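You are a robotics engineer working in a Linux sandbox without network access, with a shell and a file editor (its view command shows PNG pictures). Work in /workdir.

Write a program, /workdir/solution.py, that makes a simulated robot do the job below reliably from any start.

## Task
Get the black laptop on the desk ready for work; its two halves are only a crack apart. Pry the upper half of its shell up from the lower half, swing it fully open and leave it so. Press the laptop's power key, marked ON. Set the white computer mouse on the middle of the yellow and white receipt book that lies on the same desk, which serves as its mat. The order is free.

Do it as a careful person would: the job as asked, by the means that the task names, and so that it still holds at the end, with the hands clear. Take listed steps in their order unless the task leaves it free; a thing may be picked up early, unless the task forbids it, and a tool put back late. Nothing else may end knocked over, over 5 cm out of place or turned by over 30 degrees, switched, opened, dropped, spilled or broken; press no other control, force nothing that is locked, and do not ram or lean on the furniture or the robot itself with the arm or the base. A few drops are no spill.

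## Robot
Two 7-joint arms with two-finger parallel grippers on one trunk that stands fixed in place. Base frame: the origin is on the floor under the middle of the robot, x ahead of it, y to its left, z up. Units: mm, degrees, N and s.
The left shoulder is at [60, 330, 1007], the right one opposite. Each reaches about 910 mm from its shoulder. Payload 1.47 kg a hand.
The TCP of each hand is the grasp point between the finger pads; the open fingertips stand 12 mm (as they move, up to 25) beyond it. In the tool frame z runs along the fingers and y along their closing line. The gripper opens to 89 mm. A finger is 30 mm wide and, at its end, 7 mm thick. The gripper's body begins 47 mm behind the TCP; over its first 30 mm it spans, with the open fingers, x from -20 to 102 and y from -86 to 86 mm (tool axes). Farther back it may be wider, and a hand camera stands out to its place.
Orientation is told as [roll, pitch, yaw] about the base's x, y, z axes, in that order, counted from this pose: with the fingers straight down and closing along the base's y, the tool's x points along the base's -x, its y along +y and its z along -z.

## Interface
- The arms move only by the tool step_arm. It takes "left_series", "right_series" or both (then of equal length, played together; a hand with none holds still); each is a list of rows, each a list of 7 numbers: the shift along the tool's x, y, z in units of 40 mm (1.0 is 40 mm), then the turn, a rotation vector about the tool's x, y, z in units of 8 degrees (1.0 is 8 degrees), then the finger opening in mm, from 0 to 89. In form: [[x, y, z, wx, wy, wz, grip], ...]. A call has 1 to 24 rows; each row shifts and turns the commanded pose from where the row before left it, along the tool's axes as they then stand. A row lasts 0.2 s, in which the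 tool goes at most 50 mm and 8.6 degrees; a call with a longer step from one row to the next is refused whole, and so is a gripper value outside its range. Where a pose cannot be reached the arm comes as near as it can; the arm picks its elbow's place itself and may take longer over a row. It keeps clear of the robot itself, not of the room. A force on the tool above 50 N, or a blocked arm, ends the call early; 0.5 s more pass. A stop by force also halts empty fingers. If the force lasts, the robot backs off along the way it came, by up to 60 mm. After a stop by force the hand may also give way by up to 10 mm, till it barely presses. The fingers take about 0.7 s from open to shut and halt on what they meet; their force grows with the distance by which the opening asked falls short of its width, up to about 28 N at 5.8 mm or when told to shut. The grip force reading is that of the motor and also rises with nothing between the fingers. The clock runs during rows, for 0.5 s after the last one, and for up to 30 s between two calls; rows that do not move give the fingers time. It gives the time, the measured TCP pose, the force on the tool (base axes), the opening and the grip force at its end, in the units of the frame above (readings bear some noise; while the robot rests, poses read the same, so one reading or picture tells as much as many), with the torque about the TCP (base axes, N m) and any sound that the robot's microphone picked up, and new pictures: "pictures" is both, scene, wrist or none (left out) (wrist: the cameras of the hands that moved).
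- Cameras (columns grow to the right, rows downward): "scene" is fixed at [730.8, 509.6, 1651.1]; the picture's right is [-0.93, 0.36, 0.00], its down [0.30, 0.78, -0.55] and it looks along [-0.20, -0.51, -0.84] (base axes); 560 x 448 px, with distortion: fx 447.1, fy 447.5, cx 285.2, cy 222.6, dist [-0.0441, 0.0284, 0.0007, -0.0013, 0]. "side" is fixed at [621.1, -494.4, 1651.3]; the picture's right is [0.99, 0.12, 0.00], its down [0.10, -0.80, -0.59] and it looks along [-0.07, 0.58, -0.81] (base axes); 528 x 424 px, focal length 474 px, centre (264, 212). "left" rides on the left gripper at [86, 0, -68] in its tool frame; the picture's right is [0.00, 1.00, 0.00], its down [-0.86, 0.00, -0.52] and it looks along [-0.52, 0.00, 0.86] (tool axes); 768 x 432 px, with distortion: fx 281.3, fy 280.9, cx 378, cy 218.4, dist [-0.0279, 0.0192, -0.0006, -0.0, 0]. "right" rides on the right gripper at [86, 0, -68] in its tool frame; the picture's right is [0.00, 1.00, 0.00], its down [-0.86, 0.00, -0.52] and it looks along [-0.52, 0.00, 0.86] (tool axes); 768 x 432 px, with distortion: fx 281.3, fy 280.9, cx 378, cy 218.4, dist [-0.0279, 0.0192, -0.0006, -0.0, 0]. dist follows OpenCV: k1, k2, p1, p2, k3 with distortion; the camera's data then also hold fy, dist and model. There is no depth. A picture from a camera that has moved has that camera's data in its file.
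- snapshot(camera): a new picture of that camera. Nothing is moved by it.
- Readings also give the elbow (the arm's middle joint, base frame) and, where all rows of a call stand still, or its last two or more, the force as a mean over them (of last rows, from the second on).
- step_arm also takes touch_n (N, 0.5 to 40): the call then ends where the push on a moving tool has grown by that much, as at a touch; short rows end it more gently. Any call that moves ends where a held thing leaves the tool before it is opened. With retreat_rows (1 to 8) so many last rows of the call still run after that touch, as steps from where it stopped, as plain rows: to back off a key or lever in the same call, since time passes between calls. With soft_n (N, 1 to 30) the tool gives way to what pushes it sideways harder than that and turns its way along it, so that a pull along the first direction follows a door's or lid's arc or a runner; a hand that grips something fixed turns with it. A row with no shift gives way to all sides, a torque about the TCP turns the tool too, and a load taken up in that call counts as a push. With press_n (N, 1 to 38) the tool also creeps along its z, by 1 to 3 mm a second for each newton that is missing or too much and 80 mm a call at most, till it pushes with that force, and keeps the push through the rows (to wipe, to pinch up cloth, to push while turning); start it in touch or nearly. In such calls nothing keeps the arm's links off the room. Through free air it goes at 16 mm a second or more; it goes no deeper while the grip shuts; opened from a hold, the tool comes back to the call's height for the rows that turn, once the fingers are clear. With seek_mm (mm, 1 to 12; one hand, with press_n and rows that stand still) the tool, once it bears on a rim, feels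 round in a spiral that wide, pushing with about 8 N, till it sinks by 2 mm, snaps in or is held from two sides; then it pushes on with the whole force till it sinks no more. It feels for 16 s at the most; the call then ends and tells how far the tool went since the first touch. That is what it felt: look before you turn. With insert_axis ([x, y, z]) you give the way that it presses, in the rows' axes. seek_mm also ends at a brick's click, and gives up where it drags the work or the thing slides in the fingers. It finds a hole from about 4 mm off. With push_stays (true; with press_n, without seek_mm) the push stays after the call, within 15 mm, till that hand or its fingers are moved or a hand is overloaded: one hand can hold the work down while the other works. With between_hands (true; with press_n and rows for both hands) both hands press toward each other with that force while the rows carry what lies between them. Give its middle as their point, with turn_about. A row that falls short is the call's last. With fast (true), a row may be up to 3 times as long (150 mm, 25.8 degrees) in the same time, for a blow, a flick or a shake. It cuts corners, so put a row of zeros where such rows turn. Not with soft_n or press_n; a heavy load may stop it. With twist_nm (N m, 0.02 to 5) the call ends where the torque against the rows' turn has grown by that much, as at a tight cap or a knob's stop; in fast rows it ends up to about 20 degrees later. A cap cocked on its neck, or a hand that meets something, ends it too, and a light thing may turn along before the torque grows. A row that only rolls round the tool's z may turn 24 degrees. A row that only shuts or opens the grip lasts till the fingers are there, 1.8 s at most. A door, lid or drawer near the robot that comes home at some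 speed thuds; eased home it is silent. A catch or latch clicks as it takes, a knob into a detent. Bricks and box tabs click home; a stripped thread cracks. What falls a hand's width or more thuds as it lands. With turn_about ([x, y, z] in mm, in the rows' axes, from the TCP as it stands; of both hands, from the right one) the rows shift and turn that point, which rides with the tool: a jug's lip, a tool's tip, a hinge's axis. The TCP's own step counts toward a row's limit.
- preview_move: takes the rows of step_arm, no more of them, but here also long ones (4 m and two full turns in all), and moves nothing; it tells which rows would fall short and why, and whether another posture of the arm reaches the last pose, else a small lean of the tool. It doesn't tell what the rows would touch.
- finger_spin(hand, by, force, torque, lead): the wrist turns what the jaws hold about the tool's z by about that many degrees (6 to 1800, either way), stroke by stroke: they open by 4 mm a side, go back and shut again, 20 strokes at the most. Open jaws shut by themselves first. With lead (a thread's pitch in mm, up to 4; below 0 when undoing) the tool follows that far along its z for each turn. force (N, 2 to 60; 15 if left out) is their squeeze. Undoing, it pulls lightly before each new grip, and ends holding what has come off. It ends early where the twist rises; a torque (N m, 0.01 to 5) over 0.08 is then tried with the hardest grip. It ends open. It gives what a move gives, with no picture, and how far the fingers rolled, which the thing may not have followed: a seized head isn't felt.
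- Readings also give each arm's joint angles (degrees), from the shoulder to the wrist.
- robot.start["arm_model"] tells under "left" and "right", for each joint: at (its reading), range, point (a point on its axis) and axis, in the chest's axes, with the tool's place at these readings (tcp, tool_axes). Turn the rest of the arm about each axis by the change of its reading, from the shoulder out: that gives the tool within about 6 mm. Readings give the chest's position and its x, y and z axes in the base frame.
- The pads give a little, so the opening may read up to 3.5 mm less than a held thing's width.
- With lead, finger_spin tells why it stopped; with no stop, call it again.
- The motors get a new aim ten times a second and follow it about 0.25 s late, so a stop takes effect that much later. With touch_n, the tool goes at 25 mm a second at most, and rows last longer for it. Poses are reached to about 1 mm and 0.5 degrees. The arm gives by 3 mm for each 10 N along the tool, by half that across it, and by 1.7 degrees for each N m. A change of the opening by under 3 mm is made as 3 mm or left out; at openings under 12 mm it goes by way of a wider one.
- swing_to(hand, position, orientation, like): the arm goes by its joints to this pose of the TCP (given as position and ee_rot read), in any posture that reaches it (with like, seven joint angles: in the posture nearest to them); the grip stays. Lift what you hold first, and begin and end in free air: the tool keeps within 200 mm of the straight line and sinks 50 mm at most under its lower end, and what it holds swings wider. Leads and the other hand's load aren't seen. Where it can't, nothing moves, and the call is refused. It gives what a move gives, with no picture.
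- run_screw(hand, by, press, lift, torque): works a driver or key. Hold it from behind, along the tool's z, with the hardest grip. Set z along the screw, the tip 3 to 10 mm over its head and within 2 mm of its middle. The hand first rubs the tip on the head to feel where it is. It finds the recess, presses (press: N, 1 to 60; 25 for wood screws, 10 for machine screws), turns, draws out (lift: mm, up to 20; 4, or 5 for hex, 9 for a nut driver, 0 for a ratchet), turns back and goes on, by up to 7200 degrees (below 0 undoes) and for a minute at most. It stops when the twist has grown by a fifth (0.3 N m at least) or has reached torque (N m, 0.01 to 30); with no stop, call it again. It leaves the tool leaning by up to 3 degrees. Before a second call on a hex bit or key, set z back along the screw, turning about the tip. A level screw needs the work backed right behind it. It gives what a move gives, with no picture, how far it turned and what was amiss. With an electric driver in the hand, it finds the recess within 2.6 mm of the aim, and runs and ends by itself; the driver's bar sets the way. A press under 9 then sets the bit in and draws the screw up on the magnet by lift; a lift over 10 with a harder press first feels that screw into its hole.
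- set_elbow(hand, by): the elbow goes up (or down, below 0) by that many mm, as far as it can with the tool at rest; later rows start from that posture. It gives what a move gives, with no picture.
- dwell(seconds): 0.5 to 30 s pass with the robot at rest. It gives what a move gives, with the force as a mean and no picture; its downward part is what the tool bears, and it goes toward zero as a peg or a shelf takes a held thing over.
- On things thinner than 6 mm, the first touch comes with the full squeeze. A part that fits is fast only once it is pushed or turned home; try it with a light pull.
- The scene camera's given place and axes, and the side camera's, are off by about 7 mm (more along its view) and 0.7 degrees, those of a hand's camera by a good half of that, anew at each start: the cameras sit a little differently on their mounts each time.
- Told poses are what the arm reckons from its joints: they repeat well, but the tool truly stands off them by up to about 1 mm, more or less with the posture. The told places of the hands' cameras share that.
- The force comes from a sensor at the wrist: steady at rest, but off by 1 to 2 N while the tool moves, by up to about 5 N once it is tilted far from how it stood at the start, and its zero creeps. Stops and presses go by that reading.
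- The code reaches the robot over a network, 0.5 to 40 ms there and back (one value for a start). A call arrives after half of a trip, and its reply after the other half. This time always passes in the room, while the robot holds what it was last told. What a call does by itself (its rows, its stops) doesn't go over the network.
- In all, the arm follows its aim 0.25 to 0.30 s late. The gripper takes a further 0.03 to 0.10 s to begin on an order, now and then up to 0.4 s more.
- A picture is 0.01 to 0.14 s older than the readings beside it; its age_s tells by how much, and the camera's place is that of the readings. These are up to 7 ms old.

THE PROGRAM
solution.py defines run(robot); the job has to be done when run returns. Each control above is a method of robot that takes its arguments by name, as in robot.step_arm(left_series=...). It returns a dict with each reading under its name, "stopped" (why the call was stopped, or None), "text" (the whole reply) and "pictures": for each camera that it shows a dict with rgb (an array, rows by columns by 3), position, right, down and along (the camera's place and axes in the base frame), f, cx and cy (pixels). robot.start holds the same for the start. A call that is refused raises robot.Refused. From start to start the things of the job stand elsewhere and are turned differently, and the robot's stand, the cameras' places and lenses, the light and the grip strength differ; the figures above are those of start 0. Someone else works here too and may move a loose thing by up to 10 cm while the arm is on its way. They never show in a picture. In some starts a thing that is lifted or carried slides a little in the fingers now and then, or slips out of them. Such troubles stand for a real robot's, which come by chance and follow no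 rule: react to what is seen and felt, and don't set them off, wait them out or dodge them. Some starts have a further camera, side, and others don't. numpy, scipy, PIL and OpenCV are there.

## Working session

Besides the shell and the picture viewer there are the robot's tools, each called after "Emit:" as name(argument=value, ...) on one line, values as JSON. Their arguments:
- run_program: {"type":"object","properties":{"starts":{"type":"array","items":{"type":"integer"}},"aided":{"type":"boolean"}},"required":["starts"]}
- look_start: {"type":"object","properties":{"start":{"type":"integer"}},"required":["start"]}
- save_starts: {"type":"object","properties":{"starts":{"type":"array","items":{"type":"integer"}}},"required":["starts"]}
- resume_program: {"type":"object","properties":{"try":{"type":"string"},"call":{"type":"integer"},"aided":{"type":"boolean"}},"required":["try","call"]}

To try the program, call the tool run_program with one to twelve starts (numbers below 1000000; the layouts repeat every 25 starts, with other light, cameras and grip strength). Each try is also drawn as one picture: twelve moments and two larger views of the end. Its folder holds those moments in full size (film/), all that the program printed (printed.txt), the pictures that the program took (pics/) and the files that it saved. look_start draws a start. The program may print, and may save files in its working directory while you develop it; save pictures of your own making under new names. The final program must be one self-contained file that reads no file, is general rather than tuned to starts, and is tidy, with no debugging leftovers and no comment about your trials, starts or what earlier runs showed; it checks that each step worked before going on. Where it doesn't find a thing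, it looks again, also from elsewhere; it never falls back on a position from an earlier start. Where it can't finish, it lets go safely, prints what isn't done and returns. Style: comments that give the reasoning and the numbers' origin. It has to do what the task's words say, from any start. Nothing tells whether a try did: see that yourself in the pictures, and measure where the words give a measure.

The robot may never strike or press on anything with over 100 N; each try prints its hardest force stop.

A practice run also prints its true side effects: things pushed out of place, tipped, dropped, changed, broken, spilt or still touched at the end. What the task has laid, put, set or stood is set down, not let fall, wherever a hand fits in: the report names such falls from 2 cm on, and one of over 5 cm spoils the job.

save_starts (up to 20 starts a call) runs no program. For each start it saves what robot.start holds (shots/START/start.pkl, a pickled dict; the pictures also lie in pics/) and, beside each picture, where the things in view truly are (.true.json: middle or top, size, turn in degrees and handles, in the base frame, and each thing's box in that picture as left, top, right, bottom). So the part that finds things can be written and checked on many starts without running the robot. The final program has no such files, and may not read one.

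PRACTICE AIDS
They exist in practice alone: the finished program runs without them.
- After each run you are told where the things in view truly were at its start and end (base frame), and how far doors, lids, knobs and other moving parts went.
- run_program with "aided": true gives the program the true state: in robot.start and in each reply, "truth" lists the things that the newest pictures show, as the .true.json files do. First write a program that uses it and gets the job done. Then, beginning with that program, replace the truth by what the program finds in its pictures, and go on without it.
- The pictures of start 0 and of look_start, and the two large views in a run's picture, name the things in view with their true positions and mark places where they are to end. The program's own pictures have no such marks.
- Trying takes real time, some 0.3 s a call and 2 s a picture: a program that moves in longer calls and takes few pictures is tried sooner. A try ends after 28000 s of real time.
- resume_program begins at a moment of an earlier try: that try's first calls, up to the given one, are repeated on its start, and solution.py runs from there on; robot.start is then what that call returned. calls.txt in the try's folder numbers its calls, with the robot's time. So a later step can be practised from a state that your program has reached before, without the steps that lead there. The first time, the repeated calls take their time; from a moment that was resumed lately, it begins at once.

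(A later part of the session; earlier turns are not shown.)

```bash
cd /workdir && sed -n 460,920p solution.py
```

```text
                turn("xyz", self.readings[hand + "_ee_rot"]) @ FINGERS_DOWN)

    def force(self, hand):
        return np.array(self.readings[hand + "_contact_force"], float)

    def opening(self, hand):
        return self.readings[hand + "_opening"]

    def is_at(self, hand, pose, mm):
        position, axes = self.pose(hand)
        twist = np.degrees(Rotation.from_matrix(axes.T @ pose[1]).magnitude())
        return np.linalg.norm(position - pose[0]) < mm and twist < 4

    def still(self, hand, rows, **options):
        self.call("step_arm", **{hand + "_series": [[0.0] * 6 + [self.grip[hand]]] * rows}, **options)

    def set_grip(self, hand, opening):
        if opening != self.grip[hand]:
            self.grip[hand] = float(opening)
            self.still(hand, 1)

    def move(self, hand, *way, start=None, mm=25.0, **options):
        """Goes straight from pose to pose, mm a row at most, and tells whether it was stopped.

        Rows count from the commanded pose. Under load the arm stands off it, so it can be given as start.
        """
        position, axes = start or self.pose(hand)
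        rows = []
        for goal, goal_axes in way:
            twist = Rotation.from_matrix(axes.T @ goal_axes).as_rotvec(degrees=True)
            count = int(max(np.linalg.norm(goal - position) / mm, np.linalg.norm(twist) / 6)) + 1
            for _ in range(count):
                shift = (goal - position) @ axes / count
                rows.append([*(shift / 40).tolist(), *(twist / count / 8).tolist(), self.grip[hand]])
                axes = axes @ Rotation.from_rotvec(twist / count, degrees=True).as_matrix()
            position = goal
        return any(self.call("step_arm", **{hand + "_series": rows[first:first + 24]}, **options)["stopped"]
                   for first in range(0, len(rows), 24))

    def nudge(self, hand, by, **options):
        return self.move(hand, shifted(self.pose(hand), by), **options)

    def go(self, hand, *way, **options):
        """A move that has to arrive."""
        if self.move(hand, *way, **options) or not self.is_at(hand, way[-1], 4):
            raise Setback(f"the {hand} hand was held up on its way")

    def swing(self, hand, pose, like):
        """A move through free air. like gives rough joint angles from which the moves that follow stay in range."""
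        if not self.is_at(hand, pose, 4):
            angles = Rotation.from_matrix(pose[1] @ FINGERS_DOWN).as_euler("xyz", degrees=True)
            self.call("swing_to", hand=hand, position=pose[0].tolist(), orientation=angles.tolist(),
                      like=[float(angle) for angle in like])
        if not self.is_at(hand, pose, 10):
            raise Setback(f"the {hand} arm could not swing to its place")

    def picture(self, camera):
        self.call("dwell", seconds=0.5)  # pictures lag, so the arm has to be at rest
        picture = self.call("snapshot", camera=camera)["pictures"][camera]
        return picture, np.array(picture["position"]), np.array([picture[k] for k in ("right", "down", "along")])

    def look(self, hand):
        picture = self.picture(hand)[0]
        (position, tool), (origin, axes) = self.pose(hand), self.mount[hand]
        gripper = finger_parts(self.opening(hand)) + link_parts(self.opening(hand))
        view = View(picture, position + tool @ origin, axes @ tool.T)
        return view.without([part @ tool.T + position for part in gripper])

    def calibrate(self, hand):
        """A hand camera sits several mm off its told place. The dark fingers, seen against the wall, tell how."""
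        self.set_grip(hand, OPEN)
        for height, tilt in ((1150.0, 70), (1230.0, 80)):
            raised = np.array([560, 250 * SIDE[hand], height]), aim(0, tilt, 0)
            self.swing(hand, raised, (15, 10, 0, 110, 0, -10, -165))
            picture, origin, axes = self.picture(hand)
            position, tool = self.pose(hand)
            origin, axes = self.mount[hand] = (origin - position) @ tool, axes @ tool

            def lean(error):
                return Rotation.from_rotvec(error[3:], degrees=True).as_matrix()

            def fingers(error):
                parts = finger_parts(self.opening(hand))
                return [(part - origin) @ lean(error).T + origin + error[:3] for part in parts]

            view = View(picture, origin, axes).without(link_parts(self.opening(hand)))
            error, quality = fit(fingers, np.zeros(6), (3, 3, 3, 0.3, 0.3, 0.3), [view], "dark", 1, 10)
            if quality > 0.6:
                self.mount[hand] = origin - error[:3] @ lean(error), axes @ lean(error)
                return


# ------------------------------------------------------------------- the job

# Places (x, distance aside, z, tilt) from which the hands survey the desk; after a setback the next is used.
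LOOKOUTS = ((500, 190, 985, 56), (470, 290, 1020, 53), (530, 150, 1010, 52))
ON_MIDDLE = 10.0  # a tenth of the book's width
MOVED = 15.0  # more than two looks at a resting thing differ by


class Job:
    def __init__(self, robot):
        self.arms = Arms(robot)
        self.desk, self.desk_sigma = DESK, 5.0
        self.laptop = self.book = self.mouse = None
        self.lid_met_stop = self.key_pressed = self.laptop_is_on = self.mouse_is_set = False
        self.setbacks = 0
        self.busy = set()  # the hands that are down among the things

    # ---- looking

    def to_lookout(self, hand):
        x, aside, z, tilt = LOOKOUTS[self.setbacks % len(LOOKOUTS)]
        pose = np.array([x, aside * SIDE[hand], z], float), aim(-8 * SIDE[hand], tilt, 180)
        self.arms.swing(hand, pose, (0, -15, 15, 155, -10, 0, 15))

    def survey(self):
        for hand in SIDE:
            self.to_lookout(hand)
            self.arms.set_grip(hand, OPEN)
        views = [self.arms.look(hand) for hand in SIDE]
        # An open laptop's lower half has the outline of a shut one; the letters on its keys give it away.
        fits = self.fit_laptop(views, rough_laptops(views, self.desk), 25)
        fits = [(pose, quality) for pose, quality in fits if pose[4] > 60 or not shows_letters(views, pose)]
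        self.laptop = best_of(fits, 0.35, "laptop")  # half the outline is lost where the lid stands before dark things
        self.laptop_is_on = self.key_pressed and shows_letters(views, self.laptop)
        return views

    def fit_laptop(self, views, guesses, radius):
        sigma = (20, 20, self.desk_sigma, 5, 15)
        return [fit(laptop_parts, guess, sigma, views, "dark", 8, radius) for guess in guesses]

    def overlap(self, mouse):
        """The shares of a mouse that are over the book and over the laptop, with 8 mm for the error of a guess."""
        points = mouse_parts(mouse)[0]
        return [np.mean(outside(local(pose, points), size) < 8)
                for pose, size in ((self.book, BOOK), (self.laptop, LAPTOP))]

    def find_mouse(self, views, guesses):
        fits = []
        for guess in guesses:
            on_book, on_laptop = self.overlap(guess)
            # Book and laptop are equally high. Propped on an edge of them, the mouse's height shows only in its size.
            raised = on_book + on_laptop
            guess = np.array([*guess[:2], self.desk + BOOK[2] * min(2 * raised, 1), guess[3]])
            sigma = (10, 10, 3 if 0 < raised < 0.9 else 0.1, 15)
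            pose, quality = fit(mouse_parts, guess, sigma, nearest(views, guess), "white", 4, 10)
            if colour_share(views, "white", pose, 38, 15, 18) > 0.88:
                # On the book, a third of the outline is lost against the label and the cream band.
                fits.append((pose, quality / (1 - 0.3 * on_book)))
        return best_of(fits, 0.5, "mouse")

    # ---- the lid

    def holding_pose(self):
        """On the palm rest left of the touchpad, 16 mm in: the sloping fingers still fit under the lid."""
        point = placed(self.laptop, [16 - LAPTOP[0] / 2, 65, LAPTOP[2]])
        return edge_at(point, aim(self.laptop[3] - 20, 60, 90), -1)

    def prying_pose(self, angle):
        """Under the lid, 24 mm from its edge and 105 mm beside the holding hand, the least that clears it.

        The fingers start sloped to keep the hand off the desk, and flatten so the lid rides on their tips.
        """
        point = placed(self.laptop, HINGE + turn("y", angle) @ [24 - LID[0], -40, 0])
        azimuth, tilt = np.interp(angle, (30, 70), (20, 8)), np.interp(angle, (5, 30), (68, 84))
        return edge_at(point, aim(self.laptop[3] + azimuth, tilt, -90), 1)

    def open_lid(self):
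        """The hinge is stiffer than the laptop is heavy, so the left hand holds the lower half down."""
        arms = self.arms
        for hand, pose in (("right", self.prying_pose(5)), ("left", self.holding_pose())):
            arms.set_grip(hand, 0)
            arms.swing(hand, shifted(pose, [-90, 25 * SIDE[hand], 110]), (34, 22, 0, 148, 17, -50, 86))
            self.busy.add(hand)
            arms.go(hand, shifted(pose, [-70, 20 * SIDE[hand], 60]))
        # From here few edges tell of a shift to the side, so it is tried for, and has to fit clearly better.
        before = self.laptop
        guesses = [np.append(placed(before, [0, y, 0]), before[3:]) for y in range(-100, 101, 25)]
        fits = [(pose, quality - 0.1 * ramp(apart(pose, before), 4, 12))
                for pose, quality in self.fit_laptop([arms.look(hand) for hand in SIDE], guesses, 14)]
        self.laptop = best_of(fits, 0.4, "laptop")
        if apart(self.laptop, before) > MOVED:
            raise Setback("the laptop has been moved")
        front = turn("z", self.laptop[3]) @ [-45, 0, 0]
        self.hold_down(front)
        self.swing_lid(front)

    def hold_down(self, front):
        arms, hold = self.arms, self.holding_pose()
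        arms.go("left", shifted(hold, front + 5 * UP))
        arms.go("left", shifted(hold, 5 * UP), mm=5, touch_n=6)
        if not arms.move("left", shifted(hold, -10 * UP), mm=1.5, touch_n=4):
            raise Setback("the laptop's lower half was not felt")
        self.laptop[2] += arms.pose("left")[0][2] - hold[0][2]
        self.desk, self.desk_sigma = self.laptop[2], 0.05
        # Sloping fingers that are pressed straight down spring forward and would shove the laptop away.
        way = turn("z", self.laptop[3] - 20) @ [-0.45, 0, -1]
        arms.still("left", 8, press_n=30, push_stays=True, insert_axis=(way / np.linalg.norm(way) @ hold[1]).tolist())
        if arms.force("left")[2] < 18:
            raise Setback("the laptop's lower half is not held down")

    def swing_lid(self, front):
        arms = self.arms
        angle = np.clip(self.laptop[4] - 5, 5, 78)  # at 5 degrees the fingers are midway in the crack
        arms.go("right", shifted(self.prying_pose(5), front), shifted(self.prying_pose(angle), front))
        arms.go("right", self.prying_pose(angle), mm=5, touch_n=8)

        def push_to(goal):
            way = map(self.prying_pose, np.linspace(angle, goal, int((goal - angle) / 2) + 2)[1:])
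            if arms.move("right", *way, start=self.prying_pose(angle)):
                raise Setback("the lid did not give")
            return goal, -arms.force("right") @ turn("z", self.laptop[3]) @ turn("y", goal) @ UP

        angle, friction = push_to(88)
        # The hinge takes a steady push up to its stop, a little past upright; there the push rises.
        # Each step is 2.5 mm, which adds some 4 N at the stop.
        while angle < 108:
            angle, push = push_to(angle + 0.8)
            if push > friction + 3 and push > 8:
                if friction > 3 or angle > 93:
                    self.lid_met_stop = True
                    return
                friction = push  # the fingers have only now met the lid
        raise Setback("the lid's stop was not felt")

    # ---- the power key

    def press_key(self, views):
        """With the fingertips' lower edge, the hand leaning 40 degrees away from the screen."""
        arms = self.arms
        key = find_power_key(views, self.laptop)
        hand = "left" if local(self.laptop, key)[1] > 0 else "right"
        axes = aim(self.laptop[3], 40, 90 * SIDE[hand])
        arms.set_grip(hand, 0)
        arms.swing(hand, shifted(edge_at(key, axes, -1), [-130, 0, 120]), (15, 10, 0, 130, 0, 0, 90))
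        self.busy.add(hand)
        arms.go(hand, shifted(edge_at(key, axes, -1), [-70, 0, 70]))
        arms.go(hand, shifted(edge_at(key, axes, -1), [-35, 0, 45]), touch_n=6)
        on_key = edge_at(find_power_key([arms.look(hand)], self.laptop), axes, -1)
        if apart(on_key[0], edge_at(key, axes, -1)[0]) > MOVED:
            raise Setback("the ON key is not where it was")
        arms.go(hand, shifted(on_key, [-3, 0, 12]), mm=5, touch_n=6)
        # A second press might switch the laptop off again, so one stroke is made harder until the key clicks.
        arms.heard = ""
        arms.move(hand, shifted(on_key, 3 * UP), mm=3, touch_n=6)
        for push in (8, 16, 28):
            if "click" not in arms.heard:
                arms.nudge(hand, -0.7 * push * UP - 4 * UP, mm=1, touch_n=push)
        self.key_pressed = True
        arms.nudge(hand, 15 * UP, mm=5)

    # ---- the mouse

    def choose_grasp(self):
        """Returns hand, azimuth, tilt and whether that grasp also reaches the book.

        Tilting the hand along the mouse adds up to 140 mm of reach, but only in line with the arm.
        """
        top, mouse = self.book[:3] + BOOK[2] * UP, self.mouse
        options = [(hand, azimuth, tilt, reaches(hand, grasp_pose(top, bearing(hand, top), tilt)))
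                   for tilt in (0, 25, 45) for hand in SIDE for azimuth in (wrap(mouse[3]), wrap(mouse[3] + 180))
                   if abs(wrap(azimuth - bearing(hand, mouse))) <= (20 if tilt else 90)
                   and reaches(hand, grasp_pose(mouse, azimuth, tilt))]
        if not options:
            raise Setback("the mouse is out of reach")
        return max(options, key=lambda option: option[3])

    def relay_spot(self, views, giver):
        """The bare place on the giving hand's side of the laptop that is nearest to the other arm."""
        points = AREA + self.desk * UP
        own = (shown(views, "white", points, 0) > 0.3) & (apart(points, self.mouse) < 70)
        bare = np.uint8((shown(views, "wood", points, 0) > 0.4) | own)
        room = cv2.distanceTransform(cv2.morphologyEx(bare, cv2.MORPH_CLOSE, np.ones((3, 3))), cv2.DIST_L2, 5) * CELL
        beside = local(self.laptop, points)[..., 1] * SIDE[giver] - LAPTOP[1] / 2
        # 48 mm takes the mouse; the other hand's open fingers need 54 mm from the laptop.
        fits = (room >= 48) & (beside >= 54) & (outside(local(self.book, points), BOOK) >= 54)
        if not fits.any():
            raise Setback("there is no bare place to pass the mouse on")
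        # The desk's front face is of wood too and passes for 15 mm more of its top, so spare room counts.
        # At the greatest tilt an arm reaches about 850 mm from its shoulder.
        distance = apart(points, shoulder(OTHER[giver]))
        cost = distance - 3 * np.minimum(room, 64) + 10 * np.maximum(distance - 835, 0)
        return points[fits][np.argmin(cost[fits])]

    def pick_mouse(self, hand, azimuth, tilt):
        """Returns the place of the mouse's underside in the tool frame."""
        arms, other, opening = self.arms, OTHER[hand], 2 * MOUSE[1] + 12
        arms.swing(other, (np.array([450.0, 430 * SIDE[other], 1000]), aim(0, 40, 180)), (0, -40, -15, 160, 0, 20, -20))
        grasp = grasp_pose(self.mouse, azimuth, tilt)
        arms.swing(hand, shifted(grasp, [-40, 0, 80] - 80 * grasp[1][:, 2]),
                   (-SIDE[hand] * bearing(hand, self.mouse), 30, 0, 110, 0, 20, 0))
        self.busy.add(hand)
        arms.set_grip(hand, opening)
        for distance in (75, 32):  # at the nearer look, the fingertips are just above the mouse's back
            arms.go(hand, shifted(grasp, 12 * UP - distance * grasp[1][:, 2]), mm=15)
            before, self.mouse = self.mouse, self.find_mouse([arms.look(hand)], [self.mouse])
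            if apart(self.mouse, before) > MOVED:
                raise Setback("the mouse has been moved")
            azimuth += wrap(self.mouse[3] - azimuth, 180)
            grasp = grasp_pose(self.mouse, azimuth, tilt)

        def clearance(aside):
            """Beside the laptop, a finger passes midway between its edge and the mouse; over it, no shift helps."""
            tips = np.vstack(finger_parts(opening)[::2]) @ grasp[1].T + grasp[0] + aside * grasp[1][:, 1]
            to_laptop = outside(local(self.laptop, tips), LAPTOP).min()
            return min(max(to_laptop, -3) - abs(aside) / 100, 6 - abs(aside))

        entry = shifted(grasp, max(np.linspace(-4, 4, 17), key=clearance) * grasp[1][:, 1])
        arms.go(hand, shifted(entry, 27 * UP), mm=5, touch_n=4)
        if arms.move(hand, entry, mm=3, touch_n=4):
            # A finger that stands on an edge comes off it when the jaws close up to the mouse.
            arms.nudge(hand, 3 * UP)
            arms.set_grip(hand, 2 * MOUSE[1] + 4)
            if arms.move(hand, grasp, mm=2, touch_n=4):
                arms.nudge(hand, 1.5 * UP)  # if it stays on the edge, it can still reach the waist from there
            if not arms.is_at(hand, grasp, 12):
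                raise Setback("a finger came down on something")
        arms.set_grip(hand, 2 * MOUSE[1] - 8)
        if not self.holds_mouse(hand):
            raise Setback("the fingers did not close on the mouse")
        position, axes = arms.pose(hand)
        return (self.mouse[:3] - position) @ axes * [1, 0, 1]  # the jaws have centred it

    def holds_mouse(self, hand):
        return self.arms.grip[hand] < 2 * MOUSE[1] - 6 < self.arms.opening(hand)

    def carry(self, hand, held, point, azimuth, tilt):
        """Brings the mouse's underside to a point, and returns a view from there and where it sits in the hand."""
        arms, axes = self.arms, aim(azimuth, tilt, 180)
        pose = point - axes @ held, axes
        for lift in (0, 8, 16):  # a mouse that has slid down in the fingers may bump an edge
            if not self.holds_mouse(hand) or not arms.move(hand, shifted(pose, lift * UP), mm=5, touch_n=5):
                break
            arms.nudge(hand, 8 * UP, mm=4)
        view = arms.look(hand)
        if not self.holds_mouse(hand):
            raise Setback("the mouse slipped out of the fingers")
        if not arms.is_at(hand, shifted(pose, lift * UP), 6):
            raise Setback("the mouse was held up on its way")
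        position, axes = arms.pose(hand)
        seen, quality = fit(mouse_parts, [*(position + axes @ held), azimuth], (8, 8, 2, 3), [view], "white", 3, 12)
        if quality > 0.6:  # otherwise the book's label hides its ends, and the last reading stands
            held = (seen[:3] - position) @ axes
        self.mouse = np.append(position + axes @ held, azimuth)
        return view, held

    def move_mouse(self, views):
        """Takes the mouse to the book or, where one arm cannot reach both, to a place where the other takes over."""
        hand, azimuth, tilt, to_book = self.choose_grasp()
        goal = self.book[:3] + BOOK[2] * UP if to_book else self.relay_spot(views, hand)
        # Any way past the laptop leads along its palm rest, so that the mouse cannot fall on a key.
        edge = LAPTOP[1] / 2 + 35
        ends = np.clip([local(self.laptop, point[:3])[1] for point in (self.mouse, goal)], -edge, edge)
        lane = [placed(self.laptop, [PALM_REST, y, LAPTOP[2]]) for y in np.linspace(*ends, 3) if np.ptp(ends) > 0]
        height = max(point[2] for point in [self.mouse, goal, *lane]) + 14  # low, as it may slip out

        def heading(point):
            """In line with the arm that puts it on the book."""
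            if to_book:
                return bearing(hand, point)
            wanted = azimuth + wrap(bearing(OTHER[hand], point) - azimuth, 180)
            return np.clip(wanted, *bearing(hand, point) + np.array([-1, 1]) * (20 if tilt else 150))

        held = self.pick_mouse(hand, azimuth, tilt)
        self.arms.nudge(hand, (height - self.mouse[2]) * UP, mm=4)
        for point in lane:
            _, held = self.carry(hand, held, np.append(point[:2], height), heading(point), tilt)
        for _ in range(4):
            view, held = self.carry(hand, held, np.append(goal[:2], height), heading(goal), tilt)
            if to_book:
                around = [view.without(mouse_parts(self.mouse))]
                seen = find_book(around, [self.book] + rough_books(around, self.desk))
                if apart(seen, self.book) > MOVED:  # half hidden, it is seen less exactly than in the survey
                    self.book, goal = seen, seen[:3] + BOOK[2] * UP
            if apart(self.mouse, goal) < 3:
                break

    def set_down(self, hand):
        """Lowers the mouse until it is felt to stand. A jolt can pass for a touch, so it feels twice."""
        for _ in range(2):
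            position = self.arms.pose(hand)[0]
            self.arms.nudge(hand, (self.desk + 15 - position[2]) * UP, mm=2, touch_n=3)

    # ---- the whole

    def withdraw(self):
        """Sets down what is held, takes off any push and backs out along the fingers."""
        arms = self.arms
        for hand in sorted(self.busy, key=SIDE.get):  # the prying hand before the holding one
            if self.holds_mouse(hand):
                self.set_down(hand)
            if arms.grip[hand] > 0:
                arms.set_grip(hand, 2 * MOUSE[1] + 14)
            force = arms.force(hand)
            if np.linalg.norm(force) > 6:
                arms.nudge(hand, force, mm=4)  # the arm gives by a little under 1 mm a newton
            arms.nudge(hand, -70 * arms.pose(hand)[1][:, 2], mm=12)
            (x, y, z), axes = arms.pose(hand)
            arms.move(hand, (np.array([min(x, 600), y, max(z, self.desk + 160)]), axes))
            self.busy.remove(hand)
            self.to_lookout(hand)

    def lid_is_open(self):
        return self.lid_met_stop and self.laptop[4] > 88

    def check_mouse(self, views):
        self.mouse_is_set = False
        self.book = find_book(views, rough_books(views, self.desk))
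        guesses = rough_mice(views, self.desk) + ([] if self.mouse is None else [self.mouse])
        self.mouse = self.find_mouse(views, guesses)
        self.mouse_is_set = apart(self.mouse, self.book) < ON_MIDDLE

    def work(self):
        """One round after another; a step is given up when its tries are spent."""
        tries = {"lid": 4, "key": 3, "mouse": 9}
        for _ in range(sum(tries.values()) + 4):  # some rounds only look
            step = None
            try:
                for hand in SIDE:
                    if hand not in self.arms.mount:
                        self.arms.calibrate(hand)
                self.withdraw()
                views = self.survey()
                if not self.lid_is_open():
                    step, act = "lid", self.open_lid
                elif not self.laptop_is_on and tries["key"]:
                    step, act = "key", lambda: self.press_key(views)
                else:
                    self.check_mouse(views)
                    step, act = "mouse", lambda: self.move_mouse(views)
                if not tries[step] or (step == "mouse" and self.mouse_is_set):
                    return
                tries[step] -= 1
                act()
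            except Setback as setback:
                print(f"Looking again: {setback}.")
                self.setbacks += 1

    def undone(self):
        checks = {"the laptop is not fully open": self.lid_is_open(),
                  "the laptop is not switched on": self.laptop_is_on,
                  "the mouse is not on the middle of the book": self.mouse_is_set}
        return [text for text, done in checks.items() if not done]


def run(robot):
    job = Job(robot)
    job.work()
    try:
        job.withdraw()
    except Setback as setback:
        print(f"The hands may not be clear: {setback}.")
    undone = job.undone()
    if undone:
        print(f"Not done: {'; '.join(undone)}.")
    else:
        print("The laptop is open and on, and the mouse is on the book.")
```

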